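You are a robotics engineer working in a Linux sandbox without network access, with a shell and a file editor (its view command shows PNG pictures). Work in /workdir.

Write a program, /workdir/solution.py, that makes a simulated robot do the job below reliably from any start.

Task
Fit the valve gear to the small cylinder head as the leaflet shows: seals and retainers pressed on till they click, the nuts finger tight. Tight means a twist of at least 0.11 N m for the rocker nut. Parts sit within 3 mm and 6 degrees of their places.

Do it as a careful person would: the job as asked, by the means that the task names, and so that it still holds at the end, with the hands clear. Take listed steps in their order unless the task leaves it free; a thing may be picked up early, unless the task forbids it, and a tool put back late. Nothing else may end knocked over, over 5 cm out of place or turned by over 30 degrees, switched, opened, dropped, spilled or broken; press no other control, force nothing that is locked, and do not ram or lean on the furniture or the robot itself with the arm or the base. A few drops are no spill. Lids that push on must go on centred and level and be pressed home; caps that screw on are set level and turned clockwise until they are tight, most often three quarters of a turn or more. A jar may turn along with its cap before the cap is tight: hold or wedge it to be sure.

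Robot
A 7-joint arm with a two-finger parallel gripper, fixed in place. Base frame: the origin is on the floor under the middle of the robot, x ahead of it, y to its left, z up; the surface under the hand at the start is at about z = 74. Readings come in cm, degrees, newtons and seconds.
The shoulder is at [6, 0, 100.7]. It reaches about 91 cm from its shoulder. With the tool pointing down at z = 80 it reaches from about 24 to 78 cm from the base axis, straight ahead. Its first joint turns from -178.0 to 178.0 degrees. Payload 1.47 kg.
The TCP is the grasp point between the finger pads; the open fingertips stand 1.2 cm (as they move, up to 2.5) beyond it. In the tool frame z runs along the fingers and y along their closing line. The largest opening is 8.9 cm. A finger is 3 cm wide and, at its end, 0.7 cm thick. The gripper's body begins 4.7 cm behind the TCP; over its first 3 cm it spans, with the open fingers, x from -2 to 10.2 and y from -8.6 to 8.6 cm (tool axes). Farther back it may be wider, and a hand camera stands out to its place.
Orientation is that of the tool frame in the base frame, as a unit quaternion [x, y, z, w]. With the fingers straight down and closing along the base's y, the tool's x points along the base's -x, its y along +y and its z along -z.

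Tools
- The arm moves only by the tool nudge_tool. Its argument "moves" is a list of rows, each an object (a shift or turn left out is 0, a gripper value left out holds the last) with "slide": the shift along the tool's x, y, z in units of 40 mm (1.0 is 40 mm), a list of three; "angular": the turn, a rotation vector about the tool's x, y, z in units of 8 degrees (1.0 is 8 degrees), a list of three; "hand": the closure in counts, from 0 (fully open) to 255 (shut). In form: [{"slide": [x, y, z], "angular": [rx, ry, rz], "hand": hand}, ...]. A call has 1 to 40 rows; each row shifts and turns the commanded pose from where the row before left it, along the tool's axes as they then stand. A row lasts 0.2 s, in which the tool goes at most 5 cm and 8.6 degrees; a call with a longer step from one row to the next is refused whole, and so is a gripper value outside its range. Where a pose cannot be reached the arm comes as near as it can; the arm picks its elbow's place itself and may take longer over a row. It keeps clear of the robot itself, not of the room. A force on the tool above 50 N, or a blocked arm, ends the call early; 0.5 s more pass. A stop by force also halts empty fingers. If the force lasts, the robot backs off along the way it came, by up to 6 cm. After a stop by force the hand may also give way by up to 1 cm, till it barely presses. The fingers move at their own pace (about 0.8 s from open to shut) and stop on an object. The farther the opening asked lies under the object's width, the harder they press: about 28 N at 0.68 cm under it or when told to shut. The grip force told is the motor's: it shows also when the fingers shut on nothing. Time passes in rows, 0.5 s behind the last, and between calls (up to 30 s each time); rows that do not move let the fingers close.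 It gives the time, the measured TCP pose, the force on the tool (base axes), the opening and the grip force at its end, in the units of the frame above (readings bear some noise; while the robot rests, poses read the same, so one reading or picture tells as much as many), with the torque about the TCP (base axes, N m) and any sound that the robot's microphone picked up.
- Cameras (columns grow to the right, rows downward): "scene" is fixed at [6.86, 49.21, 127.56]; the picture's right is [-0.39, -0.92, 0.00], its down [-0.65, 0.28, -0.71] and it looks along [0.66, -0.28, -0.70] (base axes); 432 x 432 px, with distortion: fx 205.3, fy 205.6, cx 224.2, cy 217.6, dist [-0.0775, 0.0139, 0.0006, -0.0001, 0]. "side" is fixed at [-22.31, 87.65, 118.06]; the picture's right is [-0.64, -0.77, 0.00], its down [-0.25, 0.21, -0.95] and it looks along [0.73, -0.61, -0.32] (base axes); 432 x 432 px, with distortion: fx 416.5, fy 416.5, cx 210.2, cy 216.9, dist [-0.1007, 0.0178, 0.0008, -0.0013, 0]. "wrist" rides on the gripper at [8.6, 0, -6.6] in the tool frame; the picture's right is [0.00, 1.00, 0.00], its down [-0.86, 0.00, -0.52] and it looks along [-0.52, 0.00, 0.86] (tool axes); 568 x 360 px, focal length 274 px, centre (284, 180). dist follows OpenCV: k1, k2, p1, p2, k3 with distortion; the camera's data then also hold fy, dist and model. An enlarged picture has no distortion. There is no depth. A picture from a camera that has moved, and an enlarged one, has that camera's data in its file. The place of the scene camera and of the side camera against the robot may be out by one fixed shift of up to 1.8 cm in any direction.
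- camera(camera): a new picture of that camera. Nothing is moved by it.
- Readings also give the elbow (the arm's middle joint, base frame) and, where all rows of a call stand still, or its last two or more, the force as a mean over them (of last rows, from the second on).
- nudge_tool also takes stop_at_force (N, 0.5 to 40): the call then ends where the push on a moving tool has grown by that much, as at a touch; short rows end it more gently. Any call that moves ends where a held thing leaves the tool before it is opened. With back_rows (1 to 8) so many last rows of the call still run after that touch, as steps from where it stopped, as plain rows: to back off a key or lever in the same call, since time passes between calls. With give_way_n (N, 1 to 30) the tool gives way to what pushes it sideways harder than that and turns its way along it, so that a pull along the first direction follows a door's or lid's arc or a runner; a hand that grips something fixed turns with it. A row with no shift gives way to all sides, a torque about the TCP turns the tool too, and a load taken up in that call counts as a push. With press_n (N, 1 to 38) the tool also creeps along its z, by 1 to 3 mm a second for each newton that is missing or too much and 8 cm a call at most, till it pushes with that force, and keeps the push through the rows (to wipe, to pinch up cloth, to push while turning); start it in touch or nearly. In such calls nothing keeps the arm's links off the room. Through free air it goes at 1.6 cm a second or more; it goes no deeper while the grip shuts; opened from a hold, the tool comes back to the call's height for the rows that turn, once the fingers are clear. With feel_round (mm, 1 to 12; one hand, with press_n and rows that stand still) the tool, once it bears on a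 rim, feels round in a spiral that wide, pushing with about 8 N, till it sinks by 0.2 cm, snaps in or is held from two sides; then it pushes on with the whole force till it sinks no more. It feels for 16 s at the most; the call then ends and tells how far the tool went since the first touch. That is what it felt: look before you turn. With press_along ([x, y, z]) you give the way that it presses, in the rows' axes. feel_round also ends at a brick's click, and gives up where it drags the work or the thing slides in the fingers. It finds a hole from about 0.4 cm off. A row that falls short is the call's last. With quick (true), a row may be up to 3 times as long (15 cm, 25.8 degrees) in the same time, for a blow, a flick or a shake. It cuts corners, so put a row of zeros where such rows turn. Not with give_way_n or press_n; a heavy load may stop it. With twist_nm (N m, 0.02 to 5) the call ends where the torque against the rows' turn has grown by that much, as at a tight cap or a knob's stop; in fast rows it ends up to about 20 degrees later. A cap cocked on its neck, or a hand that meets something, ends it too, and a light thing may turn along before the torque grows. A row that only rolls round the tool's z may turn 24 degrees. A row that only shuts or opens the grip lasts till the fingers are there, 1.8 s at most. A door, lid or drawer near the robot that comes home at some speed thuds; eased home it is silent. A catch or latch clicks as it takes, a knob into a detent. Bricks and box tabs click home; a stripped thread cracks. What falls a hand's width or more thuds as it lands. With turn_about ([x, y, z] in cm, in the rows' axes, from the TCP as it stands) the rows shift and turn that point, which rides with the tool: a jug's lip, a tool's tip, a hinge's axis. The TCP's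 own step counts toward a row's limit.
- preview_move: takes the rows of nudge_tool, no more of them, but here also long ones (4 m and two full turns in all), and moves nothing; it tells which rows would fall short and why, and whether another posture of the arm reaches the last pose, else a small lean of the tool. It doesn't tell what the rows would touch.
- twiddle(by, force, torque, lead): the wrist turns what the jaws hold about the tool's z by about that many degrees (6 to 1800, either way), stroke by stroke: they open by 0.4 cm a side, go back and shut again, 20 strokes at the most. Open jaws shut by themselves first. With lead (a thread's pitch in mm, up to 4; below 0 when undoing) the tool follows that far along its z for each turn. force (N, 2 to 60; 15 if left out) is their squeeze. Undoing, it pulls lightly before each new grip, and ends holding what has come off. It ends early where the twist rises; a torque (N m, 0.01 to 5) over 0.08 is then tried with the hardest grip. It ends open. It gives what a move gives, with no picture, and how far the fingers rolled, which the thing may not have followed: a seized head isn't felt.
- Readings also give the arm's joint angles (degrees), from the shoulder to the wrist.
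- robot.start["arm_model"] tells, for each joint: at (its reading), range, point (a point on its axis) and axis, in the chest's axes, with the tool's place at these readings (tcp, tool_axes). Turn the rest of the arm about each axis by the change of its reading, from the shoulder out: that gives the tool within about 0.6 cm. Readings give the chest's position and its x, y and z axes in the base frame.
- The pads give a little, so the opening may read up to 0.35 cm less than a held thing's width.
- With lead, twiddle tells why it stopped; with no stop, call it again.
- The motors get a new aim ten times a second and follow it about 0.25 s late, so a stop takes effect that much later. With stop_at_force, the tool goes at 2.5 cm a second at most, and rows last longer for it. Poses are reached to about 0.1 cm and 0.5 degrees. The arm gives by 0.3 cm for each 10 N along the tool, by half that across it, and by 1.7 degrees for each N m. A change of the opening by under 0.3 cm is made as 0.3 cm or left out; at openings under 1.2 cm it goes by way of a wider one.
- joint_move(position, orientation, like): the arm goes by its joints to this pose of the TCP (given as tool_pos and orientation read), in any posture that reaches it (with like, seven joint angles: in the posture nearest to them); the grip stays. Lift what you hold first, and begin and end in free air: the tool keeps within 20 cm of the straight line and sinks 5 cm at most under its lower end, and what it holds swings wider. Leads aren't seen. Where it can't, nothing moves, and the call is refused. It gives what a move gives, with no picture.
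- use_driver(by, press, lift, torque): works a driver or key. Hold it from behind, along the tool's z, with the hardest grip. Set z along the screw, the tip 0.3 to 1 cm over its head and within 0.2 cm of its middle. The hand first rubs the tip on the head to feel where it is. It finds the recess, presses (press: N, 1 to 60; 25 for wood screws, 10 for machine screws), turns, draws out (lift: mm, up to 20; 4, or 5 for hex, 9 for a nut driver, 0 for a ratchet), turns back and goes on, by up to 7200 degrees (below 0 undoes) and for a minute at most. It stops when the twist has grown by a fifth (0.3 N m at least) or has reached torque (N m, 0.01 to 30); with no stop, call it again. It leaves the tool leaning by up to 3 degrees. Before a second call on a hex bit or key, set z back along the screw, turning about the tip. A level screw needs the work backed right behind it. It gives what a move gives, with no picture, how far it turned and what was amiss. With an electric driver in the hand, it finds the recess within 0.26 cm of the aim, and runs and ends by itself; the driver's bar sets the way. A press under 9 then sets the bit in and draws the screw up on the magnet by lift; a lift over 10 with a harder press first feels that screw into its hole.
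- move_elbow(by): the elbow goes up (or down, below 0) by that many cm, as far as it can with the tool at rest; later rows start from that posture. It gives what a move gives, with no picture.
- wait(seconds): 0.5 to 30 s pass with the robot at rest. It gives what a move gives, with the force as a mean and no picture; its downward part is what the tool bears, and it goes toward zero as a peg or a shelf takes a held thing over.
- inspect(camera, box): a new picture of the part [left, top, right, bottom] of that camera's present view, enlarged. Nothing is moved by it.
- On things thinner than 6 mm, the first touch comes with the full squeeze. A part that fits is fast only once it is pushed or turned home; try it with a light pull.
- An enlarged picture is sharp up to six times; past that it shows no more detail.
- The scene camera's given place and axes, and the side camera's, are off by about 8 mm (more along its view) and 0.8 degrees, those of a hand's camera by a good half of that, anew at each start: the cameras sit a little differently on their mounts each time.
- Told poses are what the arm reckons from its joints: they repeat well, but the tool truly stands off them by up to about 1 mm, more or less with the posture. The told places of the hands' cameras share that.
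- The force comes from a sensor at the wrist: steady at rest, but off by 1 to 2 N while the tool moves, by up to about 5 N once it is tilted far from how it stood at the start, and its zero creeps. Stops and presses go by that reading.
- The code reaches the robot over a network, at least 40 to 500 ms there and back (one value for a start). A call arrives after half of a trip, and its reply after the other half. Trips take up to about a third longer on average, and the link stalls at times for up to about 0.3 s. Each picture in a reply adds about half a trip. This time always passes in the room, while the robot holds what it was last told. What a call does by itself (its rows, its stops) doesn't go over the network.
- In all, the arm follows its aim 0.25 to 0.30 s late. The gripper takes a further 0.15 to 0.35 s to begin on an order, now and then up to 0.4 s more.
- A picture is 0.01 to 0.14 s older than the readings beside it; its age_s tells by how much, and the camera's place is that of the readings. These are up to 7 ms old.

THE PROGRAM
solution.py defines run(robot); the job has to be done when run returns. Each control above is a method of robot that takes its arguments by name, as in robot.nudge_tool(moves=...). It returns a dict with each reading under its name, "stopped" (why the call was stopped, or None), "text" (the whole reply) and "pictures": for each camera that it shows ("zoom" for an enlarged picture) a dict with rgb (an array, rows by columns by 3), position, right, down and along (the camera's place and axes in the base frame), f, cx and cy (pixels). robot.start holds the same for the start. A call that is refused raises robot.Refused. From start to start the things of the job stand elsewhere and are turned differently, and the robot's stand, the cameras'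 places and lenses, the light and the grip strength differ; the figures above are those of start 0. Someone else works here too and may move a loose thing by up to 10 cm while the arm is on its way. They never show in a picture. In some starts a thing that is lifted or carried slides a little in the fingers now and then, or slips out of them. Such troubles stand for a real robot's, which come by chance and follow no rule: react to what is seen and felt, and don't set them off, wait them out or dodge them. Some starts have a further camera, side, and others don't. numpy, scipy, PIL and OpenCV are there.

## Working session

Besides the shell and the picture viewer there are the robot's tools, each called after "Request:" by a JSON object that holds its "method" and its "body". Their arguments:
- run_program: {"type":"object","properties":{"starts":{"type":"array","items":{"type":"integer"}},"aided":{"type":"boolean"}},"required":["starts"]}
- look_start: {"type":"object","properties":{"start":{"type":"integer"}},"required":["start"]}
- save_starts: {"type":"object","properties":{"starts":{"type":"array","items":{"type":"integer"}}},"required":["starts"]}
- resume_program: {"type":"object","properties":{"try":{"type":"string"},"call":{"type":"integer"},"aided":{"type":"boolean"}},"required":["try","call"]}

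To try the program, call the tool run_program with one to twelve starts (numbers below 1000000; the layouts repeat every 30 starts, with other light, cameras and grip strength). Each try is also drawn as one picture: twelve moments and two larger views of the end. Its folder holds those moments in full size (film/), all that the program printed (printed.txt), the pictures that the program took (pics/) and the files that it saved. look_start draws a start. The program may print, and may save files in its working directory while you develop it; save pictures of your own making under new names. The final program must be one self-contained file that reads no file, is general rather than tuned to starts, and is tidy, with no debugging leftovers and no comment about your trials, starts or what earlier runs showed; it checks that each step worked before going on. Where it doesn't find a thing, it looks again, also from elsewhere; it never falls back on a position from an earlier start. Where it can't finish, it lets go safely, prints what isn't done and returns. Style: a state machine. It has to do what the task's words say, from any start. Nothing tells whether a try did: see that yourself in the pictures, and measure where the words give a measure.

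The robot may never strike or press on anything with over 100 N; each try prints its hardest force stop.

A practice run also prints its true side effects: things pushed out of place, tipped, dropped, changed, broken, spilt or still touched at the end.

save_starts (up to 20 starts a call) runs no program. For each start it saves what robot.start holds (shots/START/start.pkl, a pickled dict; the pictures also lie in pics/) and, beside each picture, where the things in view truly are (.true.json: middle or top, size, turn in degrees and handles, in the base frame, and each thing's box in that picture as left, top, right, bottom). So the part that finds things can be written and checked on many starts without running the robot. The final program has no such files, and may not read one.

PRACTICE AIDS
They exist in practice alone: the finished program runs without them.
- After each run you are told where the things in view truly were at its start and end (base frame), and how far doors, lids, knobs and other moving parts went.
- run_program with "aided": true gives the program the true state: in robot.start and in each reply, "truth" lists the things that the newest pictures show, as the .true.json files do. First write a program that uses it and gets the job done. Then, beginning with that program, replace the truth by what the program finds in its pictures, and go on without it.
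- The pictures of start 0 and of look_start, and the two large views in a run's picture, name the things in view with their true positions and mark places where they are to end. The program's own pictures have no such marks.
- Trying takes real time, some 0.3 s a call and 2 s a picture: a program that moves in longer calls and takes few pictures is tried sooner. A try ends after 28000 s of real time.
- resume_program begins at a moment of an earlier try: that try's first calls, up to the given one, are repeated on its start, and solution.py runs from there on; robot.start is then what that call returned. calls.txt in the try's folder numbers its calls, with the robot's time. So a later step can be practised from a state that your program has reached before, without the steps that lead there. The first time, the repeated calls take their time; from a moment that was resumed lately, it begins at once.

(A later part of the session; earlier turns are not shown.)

```bash
cd /workdir && cat src/m0_base.py src/m1_arm.py src/m5_plan.py
```

```text
"""Fits seals, springs, retainers, rocker arms and nuts to a small cylinder head.

Lengths are in cm, angles in degrees, forces in newtons; poses are in the robot's base frame.
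"""
import functools
import itertools
from collections import Counter
from dataclasses import dataclass

import cv2
import numpy as np
from scipy import ndimage
from scipy.optimize import least_squares
from scipy.spatial.transform import Rotation

UP = np.array([0.0, 0.0, 1.0])
BENCH_Z = 74.0


# ---------------------------------------------------------------------------------------------
# Geometry
# ---------------------------------------------------------------------------------------------

def turn(vector):
    """Rotation matrix of a rotation vector in degrees."""
    return cv2.Rodrigues(np.radians(np.asarray(vector, float)))[0]


def turn_between(a, b):
    """Rotation vector in degrees, in the axes of a, that takes orientation a to b."""
    return np.degrees(Rotation.from_matrix(a.T @ b).as_rotvec())


def heading(yaw):
    return np.array([np.cos(np.radians(yaw)), np.sin(np.radians(yaw)), 0.0])


def bearing(vector):
    return float(np.degrees(np.arctan2(vector[1], vector[0])))


def wrap(angle, period=360.0):
    return (angle + period / 2) % period - period / 2


def norm(vector):
    return float(np.linalg.norm(vector))


def flat(vector):
    """Length of a vector's horizontal part."""
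    return float(np.hypot(vector[0], vector[1]))


def hand_axes(yaw, tilt=0.0):
    """Fingers down with the camera on the side `yaw`; a tilt above 0 swings the fingers that way."""
    return turn([0, 0, yaw + 180]) @ np.diag([-1.0, 1.0, -1.0]) @ turn([0, tilt, 0])


def box(xs, ys, zs):
    """The corners of a box."""
    return np.array(list(itertools.product(xs, ys, zs)), float)


def rim(x, y, wall, z):
    """The tops of the four walls round a rectangle of these half sizes."""
    return [box(*ranges, [z]) for s in (1, -1)
            for ranges in (((-x, x), (s * y, s * (y - wall))), ((s * x, s * (x - wall)), (-y, y)))]


def ring(radius, heights, count=24, phase=0.0, centre=(0.0, 0.0)):
    """Points on circles about a vertical axis."""
    return np.array([radius * heading(phase + 360 * i / count) + [*centre, z]
                     for z in np.atleast_1d(heights) for i in range(count)])


@dataclass
class Pose:
    p: np.ndarray
    R: np.ndarray

    @staticmethod
    def level(x, y, z, yaw):
        return Pose(np.array([x, y, z], float), turn([0, 0, yaw]))

    def __matmul__(self, other):
        return Pose(self.p + self.R @ other.p, self.R @ other.R)

    def inverse(self):
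        return Pose(-self.R.T @ self.p, self.R.T)

    def out(self, points):
        """Points of this frame in the outer frame."""
        return np.asarray(points, float) @ self.R.T + self.p

    def within(self, points):
        """Points of the outer frame in this frame."""
        return (np.asarray(points, float) - self.p) @ self.R

    def shifted(self, shift):
        return Pose(self.p + shift, self.R)

    def toward(self, other, share):
        return Pose(self.p + share * (other.p - self.p), self.R @ turn(share * turn_between(self.R, other.R)))

    @property
    def yaw(self):
        return bearing(self.R[:, 0])


# ---------------------------------------------------------------------------------------------
# The arm
# ---------------------------------------------------------------------------------------------

OPEN = 8.88
CAMERA_MOUNT = Pose(np.array([8.635, 0.0, -6.6]),
                    np.array([[0.0, -0.8553, -0.5182], [1.0, 0.0, 0.0], [0.0, -0.5182, 0.8553]]))


def tip_reach(width):
    """How far the fingertips stand beyond the TCP at an opening."""
    return np.sqrt(5.5 ** 2 - (width / 2 - 0.895) ** 2) - 3.004


def finger_boxes(width):
    """The two pads and their backings in the tool frame, each as ranges along x, y and z."""
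    tip, half = tip_reach(width), width / 2
    return [((-across, across), (side * half, side * (half + thick)), (tip - 4.0, tip - short))
            for side in (1, -1) for across, thick, short in ((1.55, 0.7, 0.0), (0.75, 1.35, 0.8))]


class Kinematics:
    def __init__(self, start):
        model = start["arm_model"]
        chest = np.array(start["chest position"], float)
        self.at = np.array(model["at"], float)
        self.limits = np.array(model["range"], float)
        self.points = np.array(model["point"], float) + chest
        self.axes = np.array(model["axis"], float)
        self.axes /= np.linalg.norm(self.axes, axis=1, keepdims=True)
        self.tool = Pose(np.array(start["tool_pos"], float), Rotation.from_quat(start["orientation"]).as_matrix())
        self.shoulder = self.points[0]

    def forward(self, joints):
        """The tool's pose, and a point on each joint's axis and its direction."""
        R, t = np.eye(3), np.zeros(3)
        points, axes = np.empty((7, 3)), np.empty((7, 3))
        for i, change in enumerate(np.radians(joints - self.at)):
            points[i], axes[i] = R @ self.points[i] + t, R @ self.axes[i]
            step = cv2.Rodrigues(axes[i] * change)[0]
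            R, t = step @ R, step @ (t - points[i]) + points[i]
        return Pose(R @ self.tool.p + t, R @ self.tool.R), points, axes

    def solve(self, pose, seed=None, margin=4.0):
        """Joint angles with the elbow up that reach the pose, or None."""
        low, high = self.limits[:, 0] + margin, self.limits[:, 1] - margin
        if seed is None:
            side = bearing(pose.p - 20 * pose.R[:, 2] - self.shoulder)
            roll = wrap(side - bearing(pose.R[:, 1]) - 90)
            seed = [side, 10, 0, 100, 0, max(15.0, 60 - np.degrees(np.arccos(-pose.R[2, 2]))), roll]
        joints = np.clip(np.array(seed, float), low, high)
        for step in range(60):
            now, points, axes = self.forward(joints)
            error = np.r_[pose.p - now.p, 20 * cv2.Rodrigues(pose.R @ now.R.T)[0].ravel()]
            if norm(error) < 0.03 and step > 5:
                return joints
            if norm(error) > 2.0 and step > 22:
                break
            jacobian = np.r_[np.cross(axes, now.p - points).T, 20 * axes.T]
            pull = np.radians([0, 0, -0.3 * joints[2], 0, -0.1 * joints[4], 0, 0]) * (step < 12)
            inverse = jacobian.T @ np.linalg.inv(jacobian @ jacobian.T + np.eye(6))
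            change = np.degrees(inverse @ (error - jacobian @ pull) + pull)
            joints = np.clip(joints + change * min(1.0, 20 / max(np.abs(change).max(), 1e-9)), low, high)
        return None


class Arm:
    """Moves the arm and keeps its latest readings and its commanded pose."""

    def __init__(self, robot):
        self.robot = robot
        self.model = Kinematics(robot.start)
        self.reply = robot.start
        self.aim = self.pose
        self.heard = ""

    @property
    def pose(self):
        return Pose(np.array(self.reply["tool_pos"], float), Rotation.from_quat(self.reply["orientation"]).as_matrix())

    @property
    def joints(self):
        return np.array(self.reply["joint angles"], float)

    @property
    def width(self):
        return float(self.reply["width"])

    @property
    def stopped(self):
        return self.reply.get("stopped") or ""

    def note(self, reply):
        self.reply = reply
        self.heard += " " + str(reply.get("heard") or "")

    def settle(self, tolerance=0.2):
        """Comes to rest in free air, and takes the pose as its aim if the two have drifted apart."""
        self.note(self.robot.wait(seconds=0.5))
        if norm(turn_between(self.aim.R, self.pose.R)) > 1.0:
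            self.aim = self.pose
        elif norm(self.aim.p - self.pose.p) > tolerance:
            self.aim = Pose(self.pose.p, self.aim.R)

    def swing(self, pose, joints):
        """Goes towards a pose by the joints; False if the robot refuses."""
        try:
            self.note(self.robot.joint_move(position=pose.p.tolist(), like=joints.tolist(),
                                            orientation=Rotation.from_matrix(pose.R).as_quat().tolist()))
        except self.robot.Refused:
            return False
        self.aim = self.pose if self.stopped else pose
        return True

    def slide(self, pose, step=3.0, **options):
        """Goes to a pose in a straight line, `step` cm a row; False if it is stopped on the way."""
        start = self.aim
        shift, spin = pose.p - start.p, turn_between(start.R, pose.R)
        count = int(np.clip(np.ceil(max(norm(shift) / step, norm(spin) / 6)), 1, 40))
        rows = [{"slide": ((start.R @ turn(spin * i / count)).T @ shift / count / 4).tolist(),
                 "angular": (spin / count / 8).tolist()} for i in range(count)]
        self.note(self.robot.nudge_tool(moves=rows, **options))
        share = (self.pose.p - start.p) @ shift / max(shift @ shift, 1e-6) if self.stopped else 1.0
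        self.aim = start.toward(pose, np.clip(share, 0, 1))
        return not self.stopped

    def rise(self, height, **options):
        return self.slide(self.aim.shifted(height * UP), **options)

    def feel_round(self, reach):
        """Pushes lightly along the fingers and spirals out by `reach` mm until the held part sinks."""
        self.note(self.robot.nudge_tool(moves=[{"slide": [0, 0, 0]}] * 10, press_n=10, feel_round=reach))
        self.aim = Pose(self.pose.p, self.aim.R)

    def grip(self, width):
        self.note(self.robot.nudge_tool(moves=[{"hand": float(np.clip(255 * (1 - width / OPEN), 0, 255))}]))

    def twiddle(self, **options):
        self.note(self.robot.twiddle(**options))
        self.aim = self.pose
# ---------------------------------------------------------------------------------------------
# Planning grasps and ways that keep clear of everything
# ---------------------------------------------------------------------------------------------

HOVER = 9.0
SPARE_OPENING, LEAST_SPARE = 1.3, 0.7
PAD_CLEARANCE = 0.13
WIDE_BERTH, TIGHT_BERTH = 1.2, 0.2
LEAST_TILT, MOST_TILT = -35, 55
EASY_MARGIN, LEAST_MARGIN = 16.0, 4.0
MOST_SPIN = 155.0
CELL, CELLS = 0.2, 600
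BALL = np.r_[ring(1.0, 0, 8), ring(0.7, -0.7, 8), [-UP]]


def lattice(xs, ys, zs, step):
    """Points that fill a box."""
    return box(*(np.linspace(a, b, int(abs(b - a) / step) + 2) for a, b in (xs, ys, zs)))


@functools.cache
def finger_points(width):
    return np.concatenate([lattice(*ranges, 0.45) for ranges in finger_boxes(width)])


@functools.cache
def body_points(width):
    """The fingers' links, the gripper's body, its camera and the wrist in the tool frame."""
    knuckle = (width / 2 + 1.6, tip_reach(width) - 4.6)
    elbow = np.interp(width, (2.2, OPEN), (6.1, 8.6)), np.interp(width, (2.2, OPEN), (-4.5, -6.9))
    links = [box(np.linspace(-1.3, 1.3, 4), (-y, y), [z]) for y, z in np.linspace(knuckle, elbow, 8)]
    palm = lattice((-2.0, 2.0), (-5.1, 5.1), (-4.7, -4.7), 0.8)[::2]
    bodies = (((-2.2, 2.2), (-5.1, 5.1), (-8.0, -6.4)), ((-5.3, 3.6), (-5.1, 5.1), (-15.5, -8.0)),
              ((8.0, 10.4), (-1.2, 1.2), (-9.4, -7.0)), ((3.0, 9.0), (-1.2, 1.2), (-12.5, -9.4)))
    return np.concatenate([*links, palm, *(lattice(*ranges, 2.0) for ranges in bodies), ring(5.5, (-16, -20, -24), 16)])


def hand_points(width):
    return np.r_[finger_points(round(width, 1))[::5], body_points(round(width, 1))]


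def looking(point, distance, yaw, tilt):
    """The tool's pose from which the hand camera sees a point well above the fingers."""
    axes = hand_axes(yaw, tilt)
    sight = axes @ CAMERA_MOUNT.R @ turn([12, 0, 0])[:, 2]
    return Pose(point - distance * sight - axes @ CAMERA_MOUNT.p, axes)


@dataclass
class Grasp:
    """The tool's pose round a part; `held` is the part's pose in the tool frame."""
    part: Part
    width: float
    opening: float
    yaw: float
    tilt: float
    pose: Pose
    held: Pose

    @property
    def load(self):
        return self.held.out(self.part.kind.hull)

    @property
    def least_width(self):
        """The opening below which the jaws can't be holding the part."""
        return min(1.0, self.part.kind.height - 0.2)

    def raise_by(self, height):
        self.pose = self.pose.shifted(height * UP)
        self.held = self.held.shifted(-height * self.pose.R[2])

    def landing(self, pose):
        """The part as it should come to rest on the bench when it is let go at a pose of the tool."""
        kind, placed = self.part.kind, pose @ self.held
        stance = kind.nearest_stance(placed.R)
        frame = Pose.level(*placed.out(UP * kind.height / 2)[:2], BENCH_Z, bearing(placed.R @ stance.axes[0]))
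        return Part(kind, stance, frame, misfit=np.inf)


@dataclass(frozen=True)
class Style:
    """How a grasp may depart from the proper one. A `loose` one, which only moves a part, may be higher up.

    It may also be `aside` of the part's middle, or `skew`, so that the part turns into line as the jaws shut.
    """
    loose: bool = False
    aside: float = 0.0
    skew: float = 0.0
    spare: float = SPARE_OPENING

    def suits(self, part, grip):
        if grip.width > 3:
            return self.loose and not self.skew and abs(self.aside) < 1
        return abs(self.aside) < 1 or part.kind is ROCKER


LOOSE_STYLES = sorted((Style(True, side * aside, way * skew, spare) for aside in (0, 0.9, 2.2) for skew in (0, 20, 40)
                       for side in (1, -1)[:1 + bool(aside)] for way in (1, -1)[:1 + bool(skew)]
                       for spare in (SPARE_OPENING, LEAST_SPARE)),
                      key=lambda style: style.aside ** 2 + abs(style.skew) / 20 - 4 * style.spare)


def grasp_of(part, grip, yaw, tilt, style):
    """A grasp, and by how much it could be raised and still hold.

    The part's middle lies just within the pads, whose lowest corner stays above its support.
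    """
    height = part.middle[2] - part.frame.p[2] - (part.kind.seat.lift if part.stance.name == "up" else PAD_CLEARANCE)
    sine, cosine = abs(np.sin(np.radians(tilt))), np.cos(np.radians(tilt))
    depth = max(0.15, (height - 1.55 * sine) / cosine)
    across = -np.sign(tilt) * (1.55 - (height - depth * cosine) / sine) if tilt else 0.0
    axes = hand_axes(yaw, tilt)
    middle = part.middle + grip.offset * heading(part.frame.yaw + grip.angle) + style.aside * heading(yaw)
    pose = Pose(middle - axes @ [across, 0, tip_reach(grip.width) - depth], axes)
    skew = np.radians(abs(style.skew))
    span = min(grip.width / np.cos(skew) + (3.1 + 2 * abs(style.aside)) * np.tan(skew), np.ptp(part.hull @ axes[:, 1]))
    aligned = part.at(part.frame @ Pose.level(0, 0, 0, style.skew))
    grasp = Grasp(part, grip.width, min(max(span, grip.width) + style.spare, OPEN), yaw, tilt, pose,
                  pose.inverse() @ aligned.pose)
    return grasp, max(0.0, depth - 0.25 if grip.curved else depth + np.ptp(part.hull[:, 2]) / 2 - 0.45)


@dataclass
class Plan:
    """A grasp and, unless the part goes onto the head, the pose and the tilt in which to let go of it."""
    grasp: Grasp
    release: Pose = None
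    tilt: float = 0.0


def seated(grasp, head, station):
    """The tool's pose in which the grasped part sits in its place."""
    part = grasp.part
    axes = hand_axes(head.yaw + (grasp.yaw - part.frame.yaw if part.kind is ROCKER else 0.0))
    return Pose(head.out([part.kind.seat.x, STATIONS[station], part.kind.seat.z]) - axes @ grasp.held.p, axes)


def obstacles(scene, moving):
    """Bodies that stand for everything but the part `moving`; each counts as a column up to its top."""
    wall = scene.bench.out(box((scene.front + 59, 90), (-90, 90), [70]))
    hulls = [wall, *map(scene.head.out, CASTING), *scene.posts()]
    for colour, tray in scene.trays.items():
        x, y = TRAY.hull[-1, :2]
        level = Pose.level(*tray.frame.p[:2], 0.0, tray.frame.yaw)
        hulls += map(level.out, [box((-x, x), (-y, y), [TRAY_FLOOR]), *rim(x, y, 0.4, TRAY_RIM)])
        hulls += [ring(PEG_RADII[colour], PEG_TOP, 12, centre=peg[:2]) for peg in scene.pegs(colour)
                  if not (moving and flat(peg - moving.frame.p) < 0.7)]
    if scene.leaflet:
        depth, half, (lean, _, height) = LEAFLET.hull[:, 0].max(), LEAFLET.hull[:, 1].max(), LEAFLET.hull[-1]
        hulls += [scene.leaflet.frame.out(box((lean * share - 0.3, depth), (-half, half), [height * (share + 0.05)]))
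                  for share in np.arange(0, 1, 0.05)]
    for part in scene.parts:
        if part is not moving:
            hulls.append(part.hull + UP * (part.kind is not RETAINER and scene.on_rim(part)))
            if part.kind.colour == "dark" and not part.sure:
                hulls.append(part.frame.out(SPRING.hull))
    return hulls


class Planner:
    """Plans on a relief of the bench; while that is unknown, all of it counts as high as the leaflet.

    The hand's body keeps a distance of `berth` from everything.
    """

    def __init__(self, model, scene=None, moving=None, berth=WIDE_BERTH):
        self.model, self.scene, self.berth = model, scene, berth
        relief = np.full((2 * CELLS + 1,) * 2, BENCH_Z if scene else LEAFLET.height + BENCH_Z, np.float32)
        hulls = [ring(9.0, 108, centre=model.shoulder[:2])] + (obstacles(scene, moving) if scene else [])
        for hull in sorted(hulls, key=lambda hull: hull[:, 2].max()):
            corners = cv2.convexHull(np.rint(hull[:, :2] / CELL + CELLS).astype(np.int32))
            cv2.fillConvexPoly(relief, corners, float(hull[:, 2].max()))
        self.fine, self.wide = (cv2.dilate(relief, disc(2 * round(gap / CELL) + 1)) for gap in (TIGHT_BERTH, berth))

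    @staticmethod
    def lookup(grid, points):
        cells = np.clip(np.rint(points[:, :2] / CELL).astype(int) + CELLS, 0, 2 * CELLS)
        return grid[cells[:, 1], cells[:, 0]]

    def headroom(self, points, relief):
        return float((points[:, 2] - self.lookup(relief, points)).min())

    def arm_headroom(self, joints, points=np.zeros((0, 3))):
        """How far the forearm, and these points of the tool frame, stay above everything."""
        pose, links, _ = self.model.forward(joints)
        balls = [links[5] + (links[3] - links[5]) * share + 7 * BALL for share in (0.0, 0.25, 0.5)]
        return self.headroom(np.concatenate(balls + [pose.out(points)]), self.wide)

    def reaches(self, pose, margin=EASY_MARGIN, hover=HOVER):
        """Whether the arm can come down to a pose from above with its joints `margin` within their ranges."""
        if abs(wrap(pose.yaw - bearing(pose.p - self.model.shoulder))) > MOST_SPIN - margin:
            return False
        above = self.model.solve(pose.shifted(hover * UP), margin=margin)
        joints = None if above is None else self.model.solve(pose, above, margin)
        return joints is not None and self.arm_headroom(joints) > 0.5

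    def fits(self, pose, width, opening, relief):
        """By how much the hand has to be raised so that it can open and shut at a pose."""
        widths = np.linspace(width, opening, int((opening - width) / 1.5) + 2).round(1)
        fingers = pose.out(np.concatenate([finger_points(width) for width in widths]))
        body = pose.out(np.r_[body_points(widths[0]), body_points(widths[-1])])
        return max(0.0, 0.05 - self.headroom(fingers, relief), 0.4 * self.berth - self.headroom(body, self.wide))

    def raised(self, joints, height):
        """The nearest posture with the tool at least at a height, drawn in if it can't be reached otherwise."""
        pose = self.model.forward(joints)[0]
        inward = -heading(bearing(pose.p - self.model.shoulder))
        for way in (0, 6, 12) if pose.p[2] < height else ():
            higher = self.model.solve(pose.shifted((height - pose.p[2]) * UP + way * inward), joints)
            if higher is not None:
                return higher
        return joints

    def short_cut(self, start, end, inward):
        """Postures between two that keep the tool nearer to the robot than a plain swing, but over the bench."""
        for joints in np.linspace(start, end, 4)[1:3] if inward and self.scene else ():
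            pose = self.model.forward(joints)[0]
            pose = pose.shifted(-inward * heading(bearing(pose.p - self.model.shoulder)))
            joints = self.model.solve(pose, joints)
            if joints is not None and self.scene.bench.within(pose.p)[0] > self.scene.front + 8:
                yield joints

    def stops(self, start, end, sag):
        """Postures on the way between two; from one to the next the tool sinks by `sag` at most and turns little."""
        places = np.array([self.model.forward(joints)[0].p for joints in np.linspace(start, end, 5)])
        bulge = np.linalg.norm(places - np.linspace(places[0], places[-1], 5), axis=1).max()
        dip = places[[0, -1], 2].min() - places[:, 2].min()
        if max(dip, bulge / 4, np.abs(end - start).max() / 100) < sag:
            return [end]
        return self.stops(start, (start + end) / 2, sag) + self.stops((start + end) / 2, end, sag)

    def route(self, start, end, points, sag):
        """Postures by way of which the arm takes these points of the tool from one posture to another, or None."""
        margin = min(2.5, self.arm_headroom(start, points) - 0.4, self.arm_headroom(end, points) - 0.4)
        for height, inward in itertools.product((0, 95, 100, 107, 114, 121), (0, 8, 16)):
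            first, last = self.raised(start, height), self.raised(end, height)
            chain = (start, first, *self.short_cut(first, last, inward), last, end)
            legs = [(a, b) for a, b in zip(chain, chain[1:]) if a is not b]
            if all(self.arm_headroom(joints, points) > margin
                   for a, b in legs for joints in np.linspace(a, b, int(np.abs(b - a).max() / 2.5) + 2)):
                return [stop for a, b in legs for stop in self.stops(a, b, sag)]
        return None

    def grasps(self, part, tilts, styles=(Style(),), turning=False):
        """Possible grasps that haven't failed yet, the best first."""
        facing = bearing(part.frame.p - self.model.shoulder) + 70 * part.tries
        for style, margin, tilt, relief in itertools.product(styles, (EASY_MARGIN, LEAST_MARGIN), tilts,
                                                             (self.wide, self.fine)):
            ways = [(grip, part.frame.yaw + grip.angle + side + style.skew) for grip in part.stance.grips
                    for side in (90, -90) if (grip.turns if turning else style.suits(part, grip))]
            for grip, yaw in sorted(ways, key=lambda way: abs(wrap(way[1] - facing)) + 40 * way[0].width):
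                grasp, slack = grasp_of(part, grip, yaw, tilt, style)
                higher = self.fits(grasp.pose, grasp.width, grasp.opening, relief)
                if higher <= slack * (style.loose and relief is self.fine):
                    grasp.raise_by(higher)
                    if not self.failed(grasp.pose) and self.reaches(grasp.pose, margin):
                        yield grasp

    def failed(self, pose):
        return any(norm(pose.p - miss.p) < 0.6 and norm(turn_between(pose.R, miss.R)) < 10
                   for miss in self.scene.misses)

    def fitting(self, part, station):
        """Grasps with which a part can go straight to a station."""
        for grasp in self.grasps(part, (0,)) if part.stance.name == "up" else ():
            if self.reaches(seated(grasp, self.scene.head, station), LEAST_MARGIN, part.kind.seat.hover):
                yield grasp

    def turning(self, part):
        """Grasps with which a part can be turned towards upright, each with the tilt to end in."""
        ends = {tilt: tilt - np.sign(tilt) * part.stance.swing for tilt in (45, 50, 40, 55, -25, -20, -30, -35)}
        tilts = [tilt for tilt, end in ends.items() if end != tilt and LEAST_TILT <= end <= MOST_TILT]
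        for grasp in self.grasps(part, tilts, turning=True):
            if part.kind.reversible or (hand_axes(0, ends[grasp.tilt]) @ grasp.held.R)[2, 2] > part.pose.R[2, 2] + 0.7:
                yield grasp, ends[grasp.tilt]

    def leads_on(self, part, station):
        """Whether a part that comes to rest about like this can be taken a step further."""
        variants = [part.at(part.frame @ Pose.level(*shift, spin))
                    for shift, spin in zip(ring(0.8, 0, 4), (-15, -5, 15, 5))]
        return all(any(self.fitting(variant, station)) or any(self.turning(variant)) for variant in variants)

    def free_spots(self, near):
        """Places on the bench with room all round; those that are near, easy to reach and far from the edges first."""
        room = cv2.distanceTransform((self.fine < BENCH_Z + 0.1).astype(np.uint8), cv2.DIST_L2, 3) * CELL
        scene = self.scene
        spots = level_grid(scene.bench, (scene.front, 19), scene.sides, 1.5).reshape(-1, 3)
        x, y, _ = scene.bench.within(spots).T
        inland = np.min([x - scene.front, y - scene.sides[0], scene.sides[1] - y], axis=0)
        space = np.minimum(self.lookup(room, spots), inland - 2)
        reach = np.linalg.norm((spots - self.model.shoulder)[:, :2], axis=1)
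        cost = (np.linalg.norm(spots - near, axis=1) / 5 + 3 * np.maximum(abs(reach - 52) - 11, 0)
                - 2 * np.minimum(space, 9) - 0.6 * np.minimum(inland, 22)
                + 50 * sum(np.linalg.norm(spots - spot, axis=1) < 12 for spot in scene.barred))
        chosen = []
        for index in np.argsort(cost):
            if space[index] > 4.0 and len(chosen) < 10 and all(flat(spots[index] - spot) > 6 for spot in chosen):
                chosen.append(spots[index])
        return chosen

    def has_room(self, grasp, pose):
        """Whether the hand can set its load on the bare bench at a pose, and open there."""
        return (self.lookup(self.wide, pose.out(grasp.load)).max() < BENCH_Z + 0.1
                and self.fits(pose, grasp.width, grasp.opening, self.wide) == 0)

    def release(self, grasp, tilt, spots, station):
        """A pose with this tilt for letting go on a free spot, if possible so as to get on to a station; or None."""
        makeshift = None
        for spot, spin in itertools.product(spots, (0, 45, -45, 90, -90, 130, -130)):
            axes = hand_axes(bearing(spot - self.model.shoulder) + spin, tilt)
            fingers = finger_points(round(grasp.width, 1)) @ axes[2]
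            lowest = min((grasp.load @ axes[2]).min(), fingers.min() - PAD_CLEARANCE)
            middle = axes @ grasp.load.mean(axis=0)
            pose = Pose(spot - [middle[0], middle[1], lowest], axes)
            if self.has_room(grasp, pose) and self.reaches(pose):
                if station is None or self.leads_on(grasp.landing(pose), station):
                    return pose
                makeshift = pose
        return makeshift

    def plan(self, part, station):
        """How to fit a part at a station, else how to turn it upright, else how to move it into the open."""
        settled = station is not None and (part.kind is RETAINER or not self.scene.on_rim(part))
        for grasp in self.fitting(part, station) if settled else ():
            return Plan(grasp)
        spots = self.free_spots(part.frame.p)
        moves = ((grasp, grasp.tilt) for grasp in self.grasps(part, (0, 20, 35, -20, 10, 50), LOOSE_STYLES))
        for grasp, tilt in itertools.chain(self.turning(part) if settled else (), moves):
            release = self.release(grasp, tilt, spots, station)
            if release:
                return Plan(grasp, release, tilt)
        return None
```

```bash
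cd /workdir && cat src/m6_job.py
```

```text
# ---------------------------------------------------------------------------------------------
# The job
# ---------------------------------------------------------------------------------------------

STEPS = ([(GREEN_SEAL if port == "EX" else YELLOW_SEAL, station) for station, port in enumerate(PORTS)]
         + list(itertools.product((SPRING, RETAINER, ROCKER, NUT), range(len(STATIONS)))))
SURVEYS = ((-30, 0, 30), (-45, -15, 0, 15, 45))
CLEAR_Z = DECK_Z + STUD_TIP + 7.0
TOUCH_FORCE = 6.0
CLICK_FORCES = (28, 35, 40)
NUT_TORQUE, NUT_LEAD = 0.2, 1.25
SEAT_TOLERANCE = 0.25
CLEAR_RIM = 1.8
MOST_STATES, MOST_SURVEYS = 80, 6


class Setback(Exception):
    """A step did not work out, but the job can go on."""


class Job:
    """A state machine: each state is a method that does one thing and returns the next state."""

    def __init__(self, robot):
        self.robot = robot
        self.arm = Arm(robot)
        self.camera = Camera(robot, self.arm)
        self.shoulder = self.arm.model.shoulder
        self.head = self.scene = None
        self.steps = list(STEPS)
        self.part = self.plan = self.grasp = None
        self.in_the_way = self.tight = self.stale = False
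        self.excess = 0.0
        self.visits = Counter()

    def run(self):
        state = self.find_head
        while state:
            state = self.advance(state)

    def advance(self, state):
        """Runs one state. Each part has only so many of them, so the job always comes to an end."""
        self.visits[state] += 1
        if self.visits.total() > MOST_STATES or self.visits[self.survey] + self.visits[self.find_head] > MOST_SURVEYS:
            return self.give_up("it got no further after many attempts")
        try:
            return state()
        except (Setback, self.robot.Refused, ValueError) as setback:
            print(f"Setback: {setback}.")
            return self.recover

    # ----- moving and looking

    @property
    def kind(self):
        return self.steps[0][0]

    @property
    def station(self):
        return self.steps[0][1]

    @property
    def goal(self):
        """The station to which the chosen part is to go, or None if it only has to make way."""
        return None if self.in_the_way else self.station

    def planner(self, moving=None, berth=WIDE_BERTH):
        return Planner(self.arm.model, self.scene, moving, berth)

    def slipped(self):
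        return self.grasp and abs(self.arm.width - self.grasp.width) > 0.3

    def check_hold(self):
        if self.slipped():
            raise Setback(f"the {self.grasp.part.kind.name} has slipped")

    def travel(self, pose, planner):
        """Goes to a pose through free air; False if there is no way to it."""
        arm = self.arm
        joints = arm.model.solve(pose, margin=EASY_MARGIN)
        joints = arm.model.solve(pose) if joints is None else joints
        points = np.r_[hand_points(arm.width), self.grasp.load if self.grasp else np.zeros((0, 3))]
        for sag in (2.5, 0.6) if joints is not None else ():
            for stop in planner.route(arm.joints, joints, points, sag) or ():
                if not arm.swing(pose if stop is joints else arm.model.forward(stop)[0], stop):
                    break
                self.check_hold()
                if arm.stopped:
                    raise Setback("the arm was stopped on its way")
                if stop is joints:
                    return True
        return False

    def go_above(self, pose, height):
        if not self.travel(pose.shifted(height * UP), self.planner()):
            raise Setback("there is no way to the next place")

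    def look_from(self, poses):
        """Goes to the first of these poses that is in free air and within reach."""
        planner = self.planner()
        for pose in poses:
            joints = self.arm.model.solve(pose, margin=10.0)
            if joints is not None and planner.arm_headroom(joints, hand_points(self.arm.width)) > 2.0:
                if self.travel(pose, planner):
                    return True
        return False

    def look_at(self, point, distance, yaw=None, tilts=(19, 30, 8, 41, 0, 52)):
        outward = bearing(point - self.shoulder)
        yaws = [outward + spin for spin in (0, 50, -50, 100, -100)]
        return self.look_from(looking(point, distance + more, side, tilt) for tilt in tilts for more in (0, 8)
                              for side in ([] if yaw is None else [yaw]) + yaws)

    # ----- states: finding things

    def find_head(self):
        self.arm.rise(max(0.0, 112 - self.arm.pose.p[2]))
        first = bearing(self.arm.pose.p - self.shoulder)
        for side in first + np.array([0, 45, -45, 90, -90]):
            point = np.r_[(self.shoulder + 52 * heading(side))[:2], DECK_Z]
            for _ in range(3):
                if not self.look_at(point, 52, tilts=(27, 35, 43)):
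                    break
                view = self.camera.view()
                head = guess_head(view, Pose.level(*point, bearing(point - self.shoulder)), 45, 90)
                if head is None:
                    break
                point, close = head.p, self.camera.view(head.p, 14)
                head = fit_head([close], head)
                if head is not None and len(find_holes(close, head)[0]) >= 8:
                    self.head = head
                    return self.survey
        return self.give_up("the cylinder head was not found")

    def survey(self):
        """Looks over the whole bench; the first time, it also measures how the camera is mounted."""
        camera, head = self.camera, self.head
        bench = self.scene.bench if self.scene else Pose.level(*head.p[:2], BENCH_Z, head.yaw)
        whole, tiles, rolls = [], [], []
        for y in SURVEYS[self.visits[self.survey] % 2 == 0]:
            if self.look_at(bench.out([0, y, 0]), 56, bench.yaw, (25, 32, 39, 46)):
                whole.append(camera.view())
                tiles += [camera.view(bench.out([x, y, 0]), 15) for x in (-12, 12)]
        if self.look_at(bench.out([18, 0, 0]), 62, bench.yaw, (44, 52, 36)):
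            whole.append(camera.view())
        for point in head.out(box([9], (-8, 8), [BENCH_Z - DECK_Z])) if self.visits[self.survey] > 1 else ():
            if self.look_at(point, 36, head.yaw):
                tiles.append(camera.view(point, 11))
        for yaw in head.yaw + np.array([-120, 0, 120]) if self.scene is None else ():
            above = np.r_[head.p[:2], 105.0]
            if self.look_from(Pose(above + out * heading(yaw), hand_axes(yaw, tilt))
                              for out, tilt in ((3, 0), (0, 10), (-3, 20))):
                rolls.append(camera.view())
        of_head = whole + rolls + [view for view in tiles if view.shows(head.out(HOLES)).all()]
        head = fit_head(of_head, head, calibrate=bool(rolls)) if whole else None
        if head is None:
            return self.find_head
        bench = bench if self.scene else Pose.level(*head.p[:2], BENCH_Z, head.yaw)
        scene = Scene(head, bench, whole[len(whole) // 2 - 1])
        scene.find_furniture(whole)
        if self.scene:
            scene.stacks, scene.parts = self.scene.stacks, self.scene.parts
            scene.barred, scene.missing = self.scene.barred, self.scene.missing
        self.head, self.scene, self.stale = head, scene, False
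        for view in tiles:
            scene.update(view)
        return self.choose if rolls or len(scene.parts) >= len(self.steps) else self.search_deck

    def search_deck(self):
        """Looks for a missing part between the posts."""
        self.scene.missing = True
        for point in self.head.out(box([0], (-6, 6), [0])):
            if self.look_at(point, 30, self.head.yaw):
                self.scene.update(self.camera.view(point, 8))
        return self.choose

    def choose(self):
        """Chooses the nearest part that is, or on a closer look may be, of the kind that is due."""
        if not self.steps:
            return self.check_rockers
        parts = [part for part in self.scene.parts
                 if part.kind is self.kind or part.kind.colour == self.kind.colour and not part.sure]
        if not parts:
            return self.survey if self.visits[self.survey] < 4 else self.give_up(f"no {self.kind.name} was found")
        self.part, self.in_the_way = min(parts, key=lambda part: (
            part.tries + 3 * (part.kind is not self.kind), flat(part.frame.p - self.arm.pose.p))), False
        return self.examine

    def examine(self):
        """Looks closely at the chosen part and plans what to do with it."""
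        scene, part = self.scene, self.part
        if self.stale:
            return self.survey
        if not self.look_at(part.middle, 30, bearing(part.middle - self.shoulder) + wrap(50 * part.tries, 150)):
            part.tries += 1
            return self.choose
        view = self.camera.view(part.middle, 7)
        if self.visits[self.survey] < 2 and scene.trays_moved(view):
            return self.survey
        near = [seen for seen, _ in scene.update(view) if seen.distance(part) < 2.0]
        if not near:
            scene.parts = [other for other in scene.parts if other is not part]
            return self.look_round
        part = self.part = min(near, key=part.distance)
        part.sure = True
        if part.kind is not self.kind and not self.in_the_way:
            return self.choose
        for berth in (WIDE_BERTH, TIGHT_BERTH) if part.tries else (WIDE_BERTH,):
            self.plan = self.planner(part, berth).plan(part, self.goal)
            if self.plan:
                return self.pick
        part.tries += 1
        scene.misses.clear()
        others = [other for other in scene.parts if other is not part and flat(other.frame.p - part.frame.p) < 9]
        if self.in_the_way or not others:
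            return self.choose
        self.part = min(others, key=lambda other: flat(other.frame.p - part.frame.p) + 3 * other.tries)
        self.in_the_way = True
        return self.examine

    def look_round(self):
        """Takes in the surroundings of a part that was not as expected."""
        if self.look_at(self.part.middle, 42):
            self.scene.update(self.camera.view(self.part.middle, 14))
        return self.choose

    # ----- states: picking up and setting down

    def pick(self):
        arm, part, grasp = self.arm, self.part, self.plan.grasp
        part.tries += 1
        arm.grip(grasp.opening)
        if not self.travel(grasp.pose.shifted(HOVER * UP), self.planner()):
            self.scene.misses.append(grasp.pose)
            return self.examine
        if grasp.tilt == 0 and not self.centre_on(grasp):
            return self.look_round
        arm.slide(grasp.pose.shifted(HOVER * UP))
        self.scene.misses.append(grasp.pose)
        if not arm.slide(grasp.pose, 0.5, stop_at_force=TOUCH_FORCE):
            if arm.pose.p[2] > grasp.pose.p[2] + 0.25:
                arm.slide(grasp.pose.shifted(HOVER * UP))
                return self.look_round
            arm.rise(0.15)
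        arm.grip(0)
        loosely = self.plan.release and grasp.least_width < arm.width < grasp.opening - 0.4
        if not loosely and abs(arm.width - grasp.width) > 0.3:
            arm.grip(grasp.opening)
            arm.rise(HOVER)
            return self.look_round
        grasp.width = arm.width
        self.take(grasp)
        self.scene.parts.remove(part)
        arm.rise(HOVER)
        self.check_hold()
        self.scene.misses.pop()
        return self.set_down if self.plan.release else self.bring

    def centre_on(self, grasp):
        """Corrects a grasp by a picture from just above it; False if that shows the part not to be as expected."""
        part = grasp.part
        view = self.camera.view(part.middle, 2 + np.ptp(part.kind.hull, axis=0).max() / 2)
        for seen, outline in self.scene.detect(view):
            if seen.distance(part) < 0.7:
                if self.plan.release:
                    return True
                if seen.kind is not part.kind or seen.stance is not part.stance:
                    return False
                pose = fit_part(part, [outline]).pose
                if part.kind.rims:
                    top, strength = find_top(view, pose, part.kind, 0.6)
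                    pose = top if strength > CLEAR_RIM else pose
                grasp.pose = grasp.pose.shifted((pose.p - part.pose.p) * [1, 1, 0])
                return True
        hidden = view.sample(self.scene.hidden(view), part.hull).mean() > 0.2
        return hidden and (part.kind is SPRING or bool(self.plan.release))

    def set_down(self):
        """Puts the held part on a spot of the bench that is seen to be free, turned as planned."""
        arm, grasp, pose = self.arm, self.grasp, self.plan.release
        for _ in range(5):
            spot = grasp.landing(pose).frame.p
            if self.travel(pose.shifted(HOVER * UP), self.planner()):
                self.scene.update(self.camera.view(spot, 6))
                if self.planner().has_room(grasp, pose):
                    break
            else:
                self.scene.barred.append(spot)
            planner = self.planner()
            pose = planner.release(grasp, self.plan.tilt, planner.free_spots(spot), self.goal) or pose
        else:
            raise Setback("no place was found to set the part down")
        self.check_hold()
        arm.slide(pose, 0.5, stop_at_force=TOUCH_FORCE)
        self.let_go()
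        arm.rise(HOVER)
        self.part, self.in_the_way = grasp.landing(pose), False
        self.scene.parts.append(self.part)
        return self.examine

    def put_back(self):
        """Plans to set the held part down as it is, so that it can be taken afresh."""
        planner, grasp = self.planner(), self.grasp
        spots = planner.free_spots(self.arm.pose.p)
        first = (self.visits[self.put_back] - 1) % max(len(spots), 1)
        release = planner.release(grasp, grasp.tilt, spots[first:] + spots[:first], self.goal)
        self.plan = Plan(grasp, release, grasp.tilt)
        return self.set_down if release else self.give_up("there is no room to set a part down")

    def take(self, grasp):
        self.grasp, self.scene.load = grasp, grasp.load

    def let_go(self):
        self.arm.grip(self.grasp.opening)
        self.grasp = self.scene.load = None

    # ----- states: fitting

    def seated(self, above=0.0):
        return seated(self.plan.grasp, self.head, self.station).shifted(above * UP)

    def bring(self):
        """Carries the part to its post and measures both the head and the part in the fingers."""
        kind, seat, grasp = self.kind, self.kind.seat, self.grasp
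        self.arm.heard, self.tight = "", False
        self.go_above(self.seated(), seat.hover)
        if not self.arm.slide(self.seated(seat.tip + 1.0 - seat.z), 0.5, stop_at_force=TOUCH_FORCE):
            self.check_hold()
            raise Setback("something is in the way above the post")
        view = self.camera.view()
        self.check_hold()
        head = fit_head([view], self.head)
        if head is None:
            self.stale = True
            raise Setback("the head is not where it was")
        self.head = head
        if kind.rims:
            expected = view.tool @ grasp.held
            pose, strength = find_top(self.camera.view(expected.out(UP * kind.height), 2.0), expected, kind, 0.5)
            if strength > CLEAR_RIM and norm(pose.p - expected.p) < 0.2:
                grasp.held = view.tool.inverse() @ pose
            elif self.visits[self.put_back] < 2:
                self.arm.rise(4.0)
                return self.put_back
        return self.thread

    def thread(self):
        """Lowers the part over its post, feeling round where it catches."""
        arm, seat = self.arm, self.kind.seat
        above, end = self.seated(seat.tip + 0.6 - seat.z), self.seated(seat.waits)
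        arm.slide(above)
        for attempt in range(4):
            if attempt:
                arm.feel_round(1 + attempt)
                arm.rise(0.4)
                arm.settle()
            arm.rise(end.p[2] - 0.15 - arm.aim.p[2], step=0.3, stop_at_force=TOUCH_FORCE)
            short = arm.pose.p[2] - end.p[2]
            if self.kind is NUT and short < 0.13 and not self.slipped():
                return self.tighten
            if self.kind is not NUT and short < (0.6 if attempt else 0.13) or self.slipped():
                self.let_go()
                return self.feel_seat
        arm.rise(above.p[2] + 4.0 - arm.aim.p[2])
        self.check_hold()
        return self.put_back

    def tighten(self):
        """Runs the nut down until the wrist feels the full twist."""
        self.grasp = self.scene.load = None
        for _ in range(6):
            self.arm.twiddle(by=720, force=15, torque=NUT_TORQUE, lead=NUT_LEAD)
            self.tight = "torque asked" in self.arm.stopped
            if self.tight:
                break
        return self.feel_seat

    def feel_seat(self):
        """Sets the fingertips on the part to feel how high it sits, and presses it home if it is to click."""
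        arm, kind, seat = self.arm, self.kind, self.kind.seat
        top = self.head.out([seat.x, STATIONS[self.station], seat.z + kind.height + tip_reach(seat.gap)])
        above = Pose(top + (seat.waits + 0.8) * UP, self.seated().R)
        arm.rise(above.p[2] - arm.aim.p[2])
        arm.settle(tolerance=0.0)
        arm.slide(above)
        arm.grip(seat.gap)
        arm.rise(top[2] - 0.5 - arm.aim.p[2], step=0.15, stop_at_force=TOUCH_FORCE)
        self.excess = arm.pose.p[2] - top[2]
        for force in CLICK_FORCES if seat.clicks and -SEAT_TOLERANCE < self.excess < 0.7 else ():
            if "snap" not in arm.heard:
                arm.rise(-2.8, step=0.08, stop_at_force=force)
        arm.rise(2.5)
        arm.grip(self.plan.grasp.opening)
        arm.rise(CLEAR_Z - arm.aim.p[2])
        arm.settle()
        if self.excess <= -SEAT_TOLERANCE:
            raise Setback(f"the {kind.name} is not on its post")
        if "snap" in arm.heard if seat.clicks else self.excess < SEAT_TOLERANCE and (self.tight or kind is not NUT):
            return self.tick_off
        return self.take_off

    def take_off(self):
        """Tries a part that doesn't seem home with a light pull; if it comes, it goes back to the bench."""
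        arm, kind, grasp = self.arm, self.kind, self.plan.grasp
        arm.slide(self.seated(max(self.excess, 0.0)), 0.5, stop_at_force=TOUCH_FORCE)
        for _ in range(4 if kind is NUT else 0):
            arm.twiddle(by=-1080, force=15, lead=-NUT_LEAD)
            if "come off" in arm.stopped:
                break
        arm.grip(0)
        self.take(grasp)
        self.check_hold()
        fast = not arm.rise(1.0, step=0.1, stop_at_force=7)
        if fast:
            self.let_go()
        arm.rise(CLEAR_Z - arm.aim.p[2])
        self.check_hold()
        if not fast:
            return self.put_back
        if kind.seat.clicks and self.excess < SEAT_TOLERANCE:
            return self.tick_off
        return self.give_up(f"a {kind.name} is stuck on its post")

    def tick_off(self):
        kind, station = self.steps.pop(0)
        self.scene.stacks[station].append(kind)
        self.scene.misses.clear()
        self.visits.clear()
        if kind is ROCKER and not self.straighten(station, 3.0):
            return self.give_up("a rocker arm does not point at its valve")
        return self.choose

    def straighten(self, station, tolerance):
        """Turns a rocker arm on its stud until it points at the valve; False if it doesn't."""
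        arm, seat = self.arm, ROCKER.seat
        width = ROCKER.stances[0].grips[0].width
        place = Pose.level(*self.head.out([seat.x, STATIONS[station], seat.z]), self.head.yaw)
        for side in (0, 0, 50, -50, 0):
            rocker = Part(ROCKER, ROCKER.stances[0], place)
            if not self.look_at(rocker.middle, 24, self.head.yaw + side):
                continue
            rocker = self.scene.measure(self.camera.view(rocker.middle, 6), rocker)
            if rocker is None:
                continue
            if abs(wrap(rocker.frame.yaw - self.head.yaw)) < tolerance:
                return True
            pose = Pose(place.p + (seat.lift + tip_reach(width)) * UP, hand_axes(rocker.frame.yaw))
            arm.grip(width + SPARE_OPENING)
            self.go_above(pose, seat.hover)
            if arm.slide(pose, 0.5, stop_at_force=TOUCH_FORCE):
                arm.grip(0)
                arm.slide(Pose(pose.p, hand_axes(self.head.yaw)), twist_nm=0.3)
                arm.grip(width + SPARE_OPENING)
            arm.rise(seat.hover)
        return False

    # ----- states: ending

    def check_rockers(self):
        if not all([self.straighten(station, 4.5) for station in range(len(STATIONS))]):
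            return self.give_up("a rocker arm does not point at its valve")
        print("The valve gear is fitted.")
        return None

    def recover(self):
        """Gets the hand clear; then sets down what it still holds, or else looks at everything again.

        A part that was lost right above its post may have fallen into place.
        """
        arm = self.arm
        arm.note(self.robot.wait(seconds=1.0))
        arm.aim = arm.pose
        if self.grasp and arm.width < self.grasp.least_width:
            self.let_go()
            if not self.plan.release and not self.visits[self.take_off] and flat(arm.pose.p - self.seated().p) < 1.0:
                return self.feel_seat
        elif self.grasp:
            self.grasp.width = arm.width
        arm.rise(np.clip(CLEAR_Z + 1.0 - arm.pose.p[2], 1.0, 12.0), step=0.5, stop_at_force=15)
        arm.settle()
        return self.put_back if self.grasp else self.survey if self.head else self.find_head

    def give_up(self, reason):
        """Sets down what is held and tells what isn't done."""
        if self.grasp:
            self.arm.rise(BENCH_Z - self.arm.aim.p[2], step=0.8, stop_at_force=TOUCH_FORCE)
            self.let_go()
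            self.arm.rise(HOVER)
        left = ", ".join(f"{kind.name} {station + 1}" for kind, station in self.steps)
        print(f"Stopped, as {reason}." + (f" Not done: {left}." if left else ""))
        return None


def run(robot):
    Job(robot).run()
```

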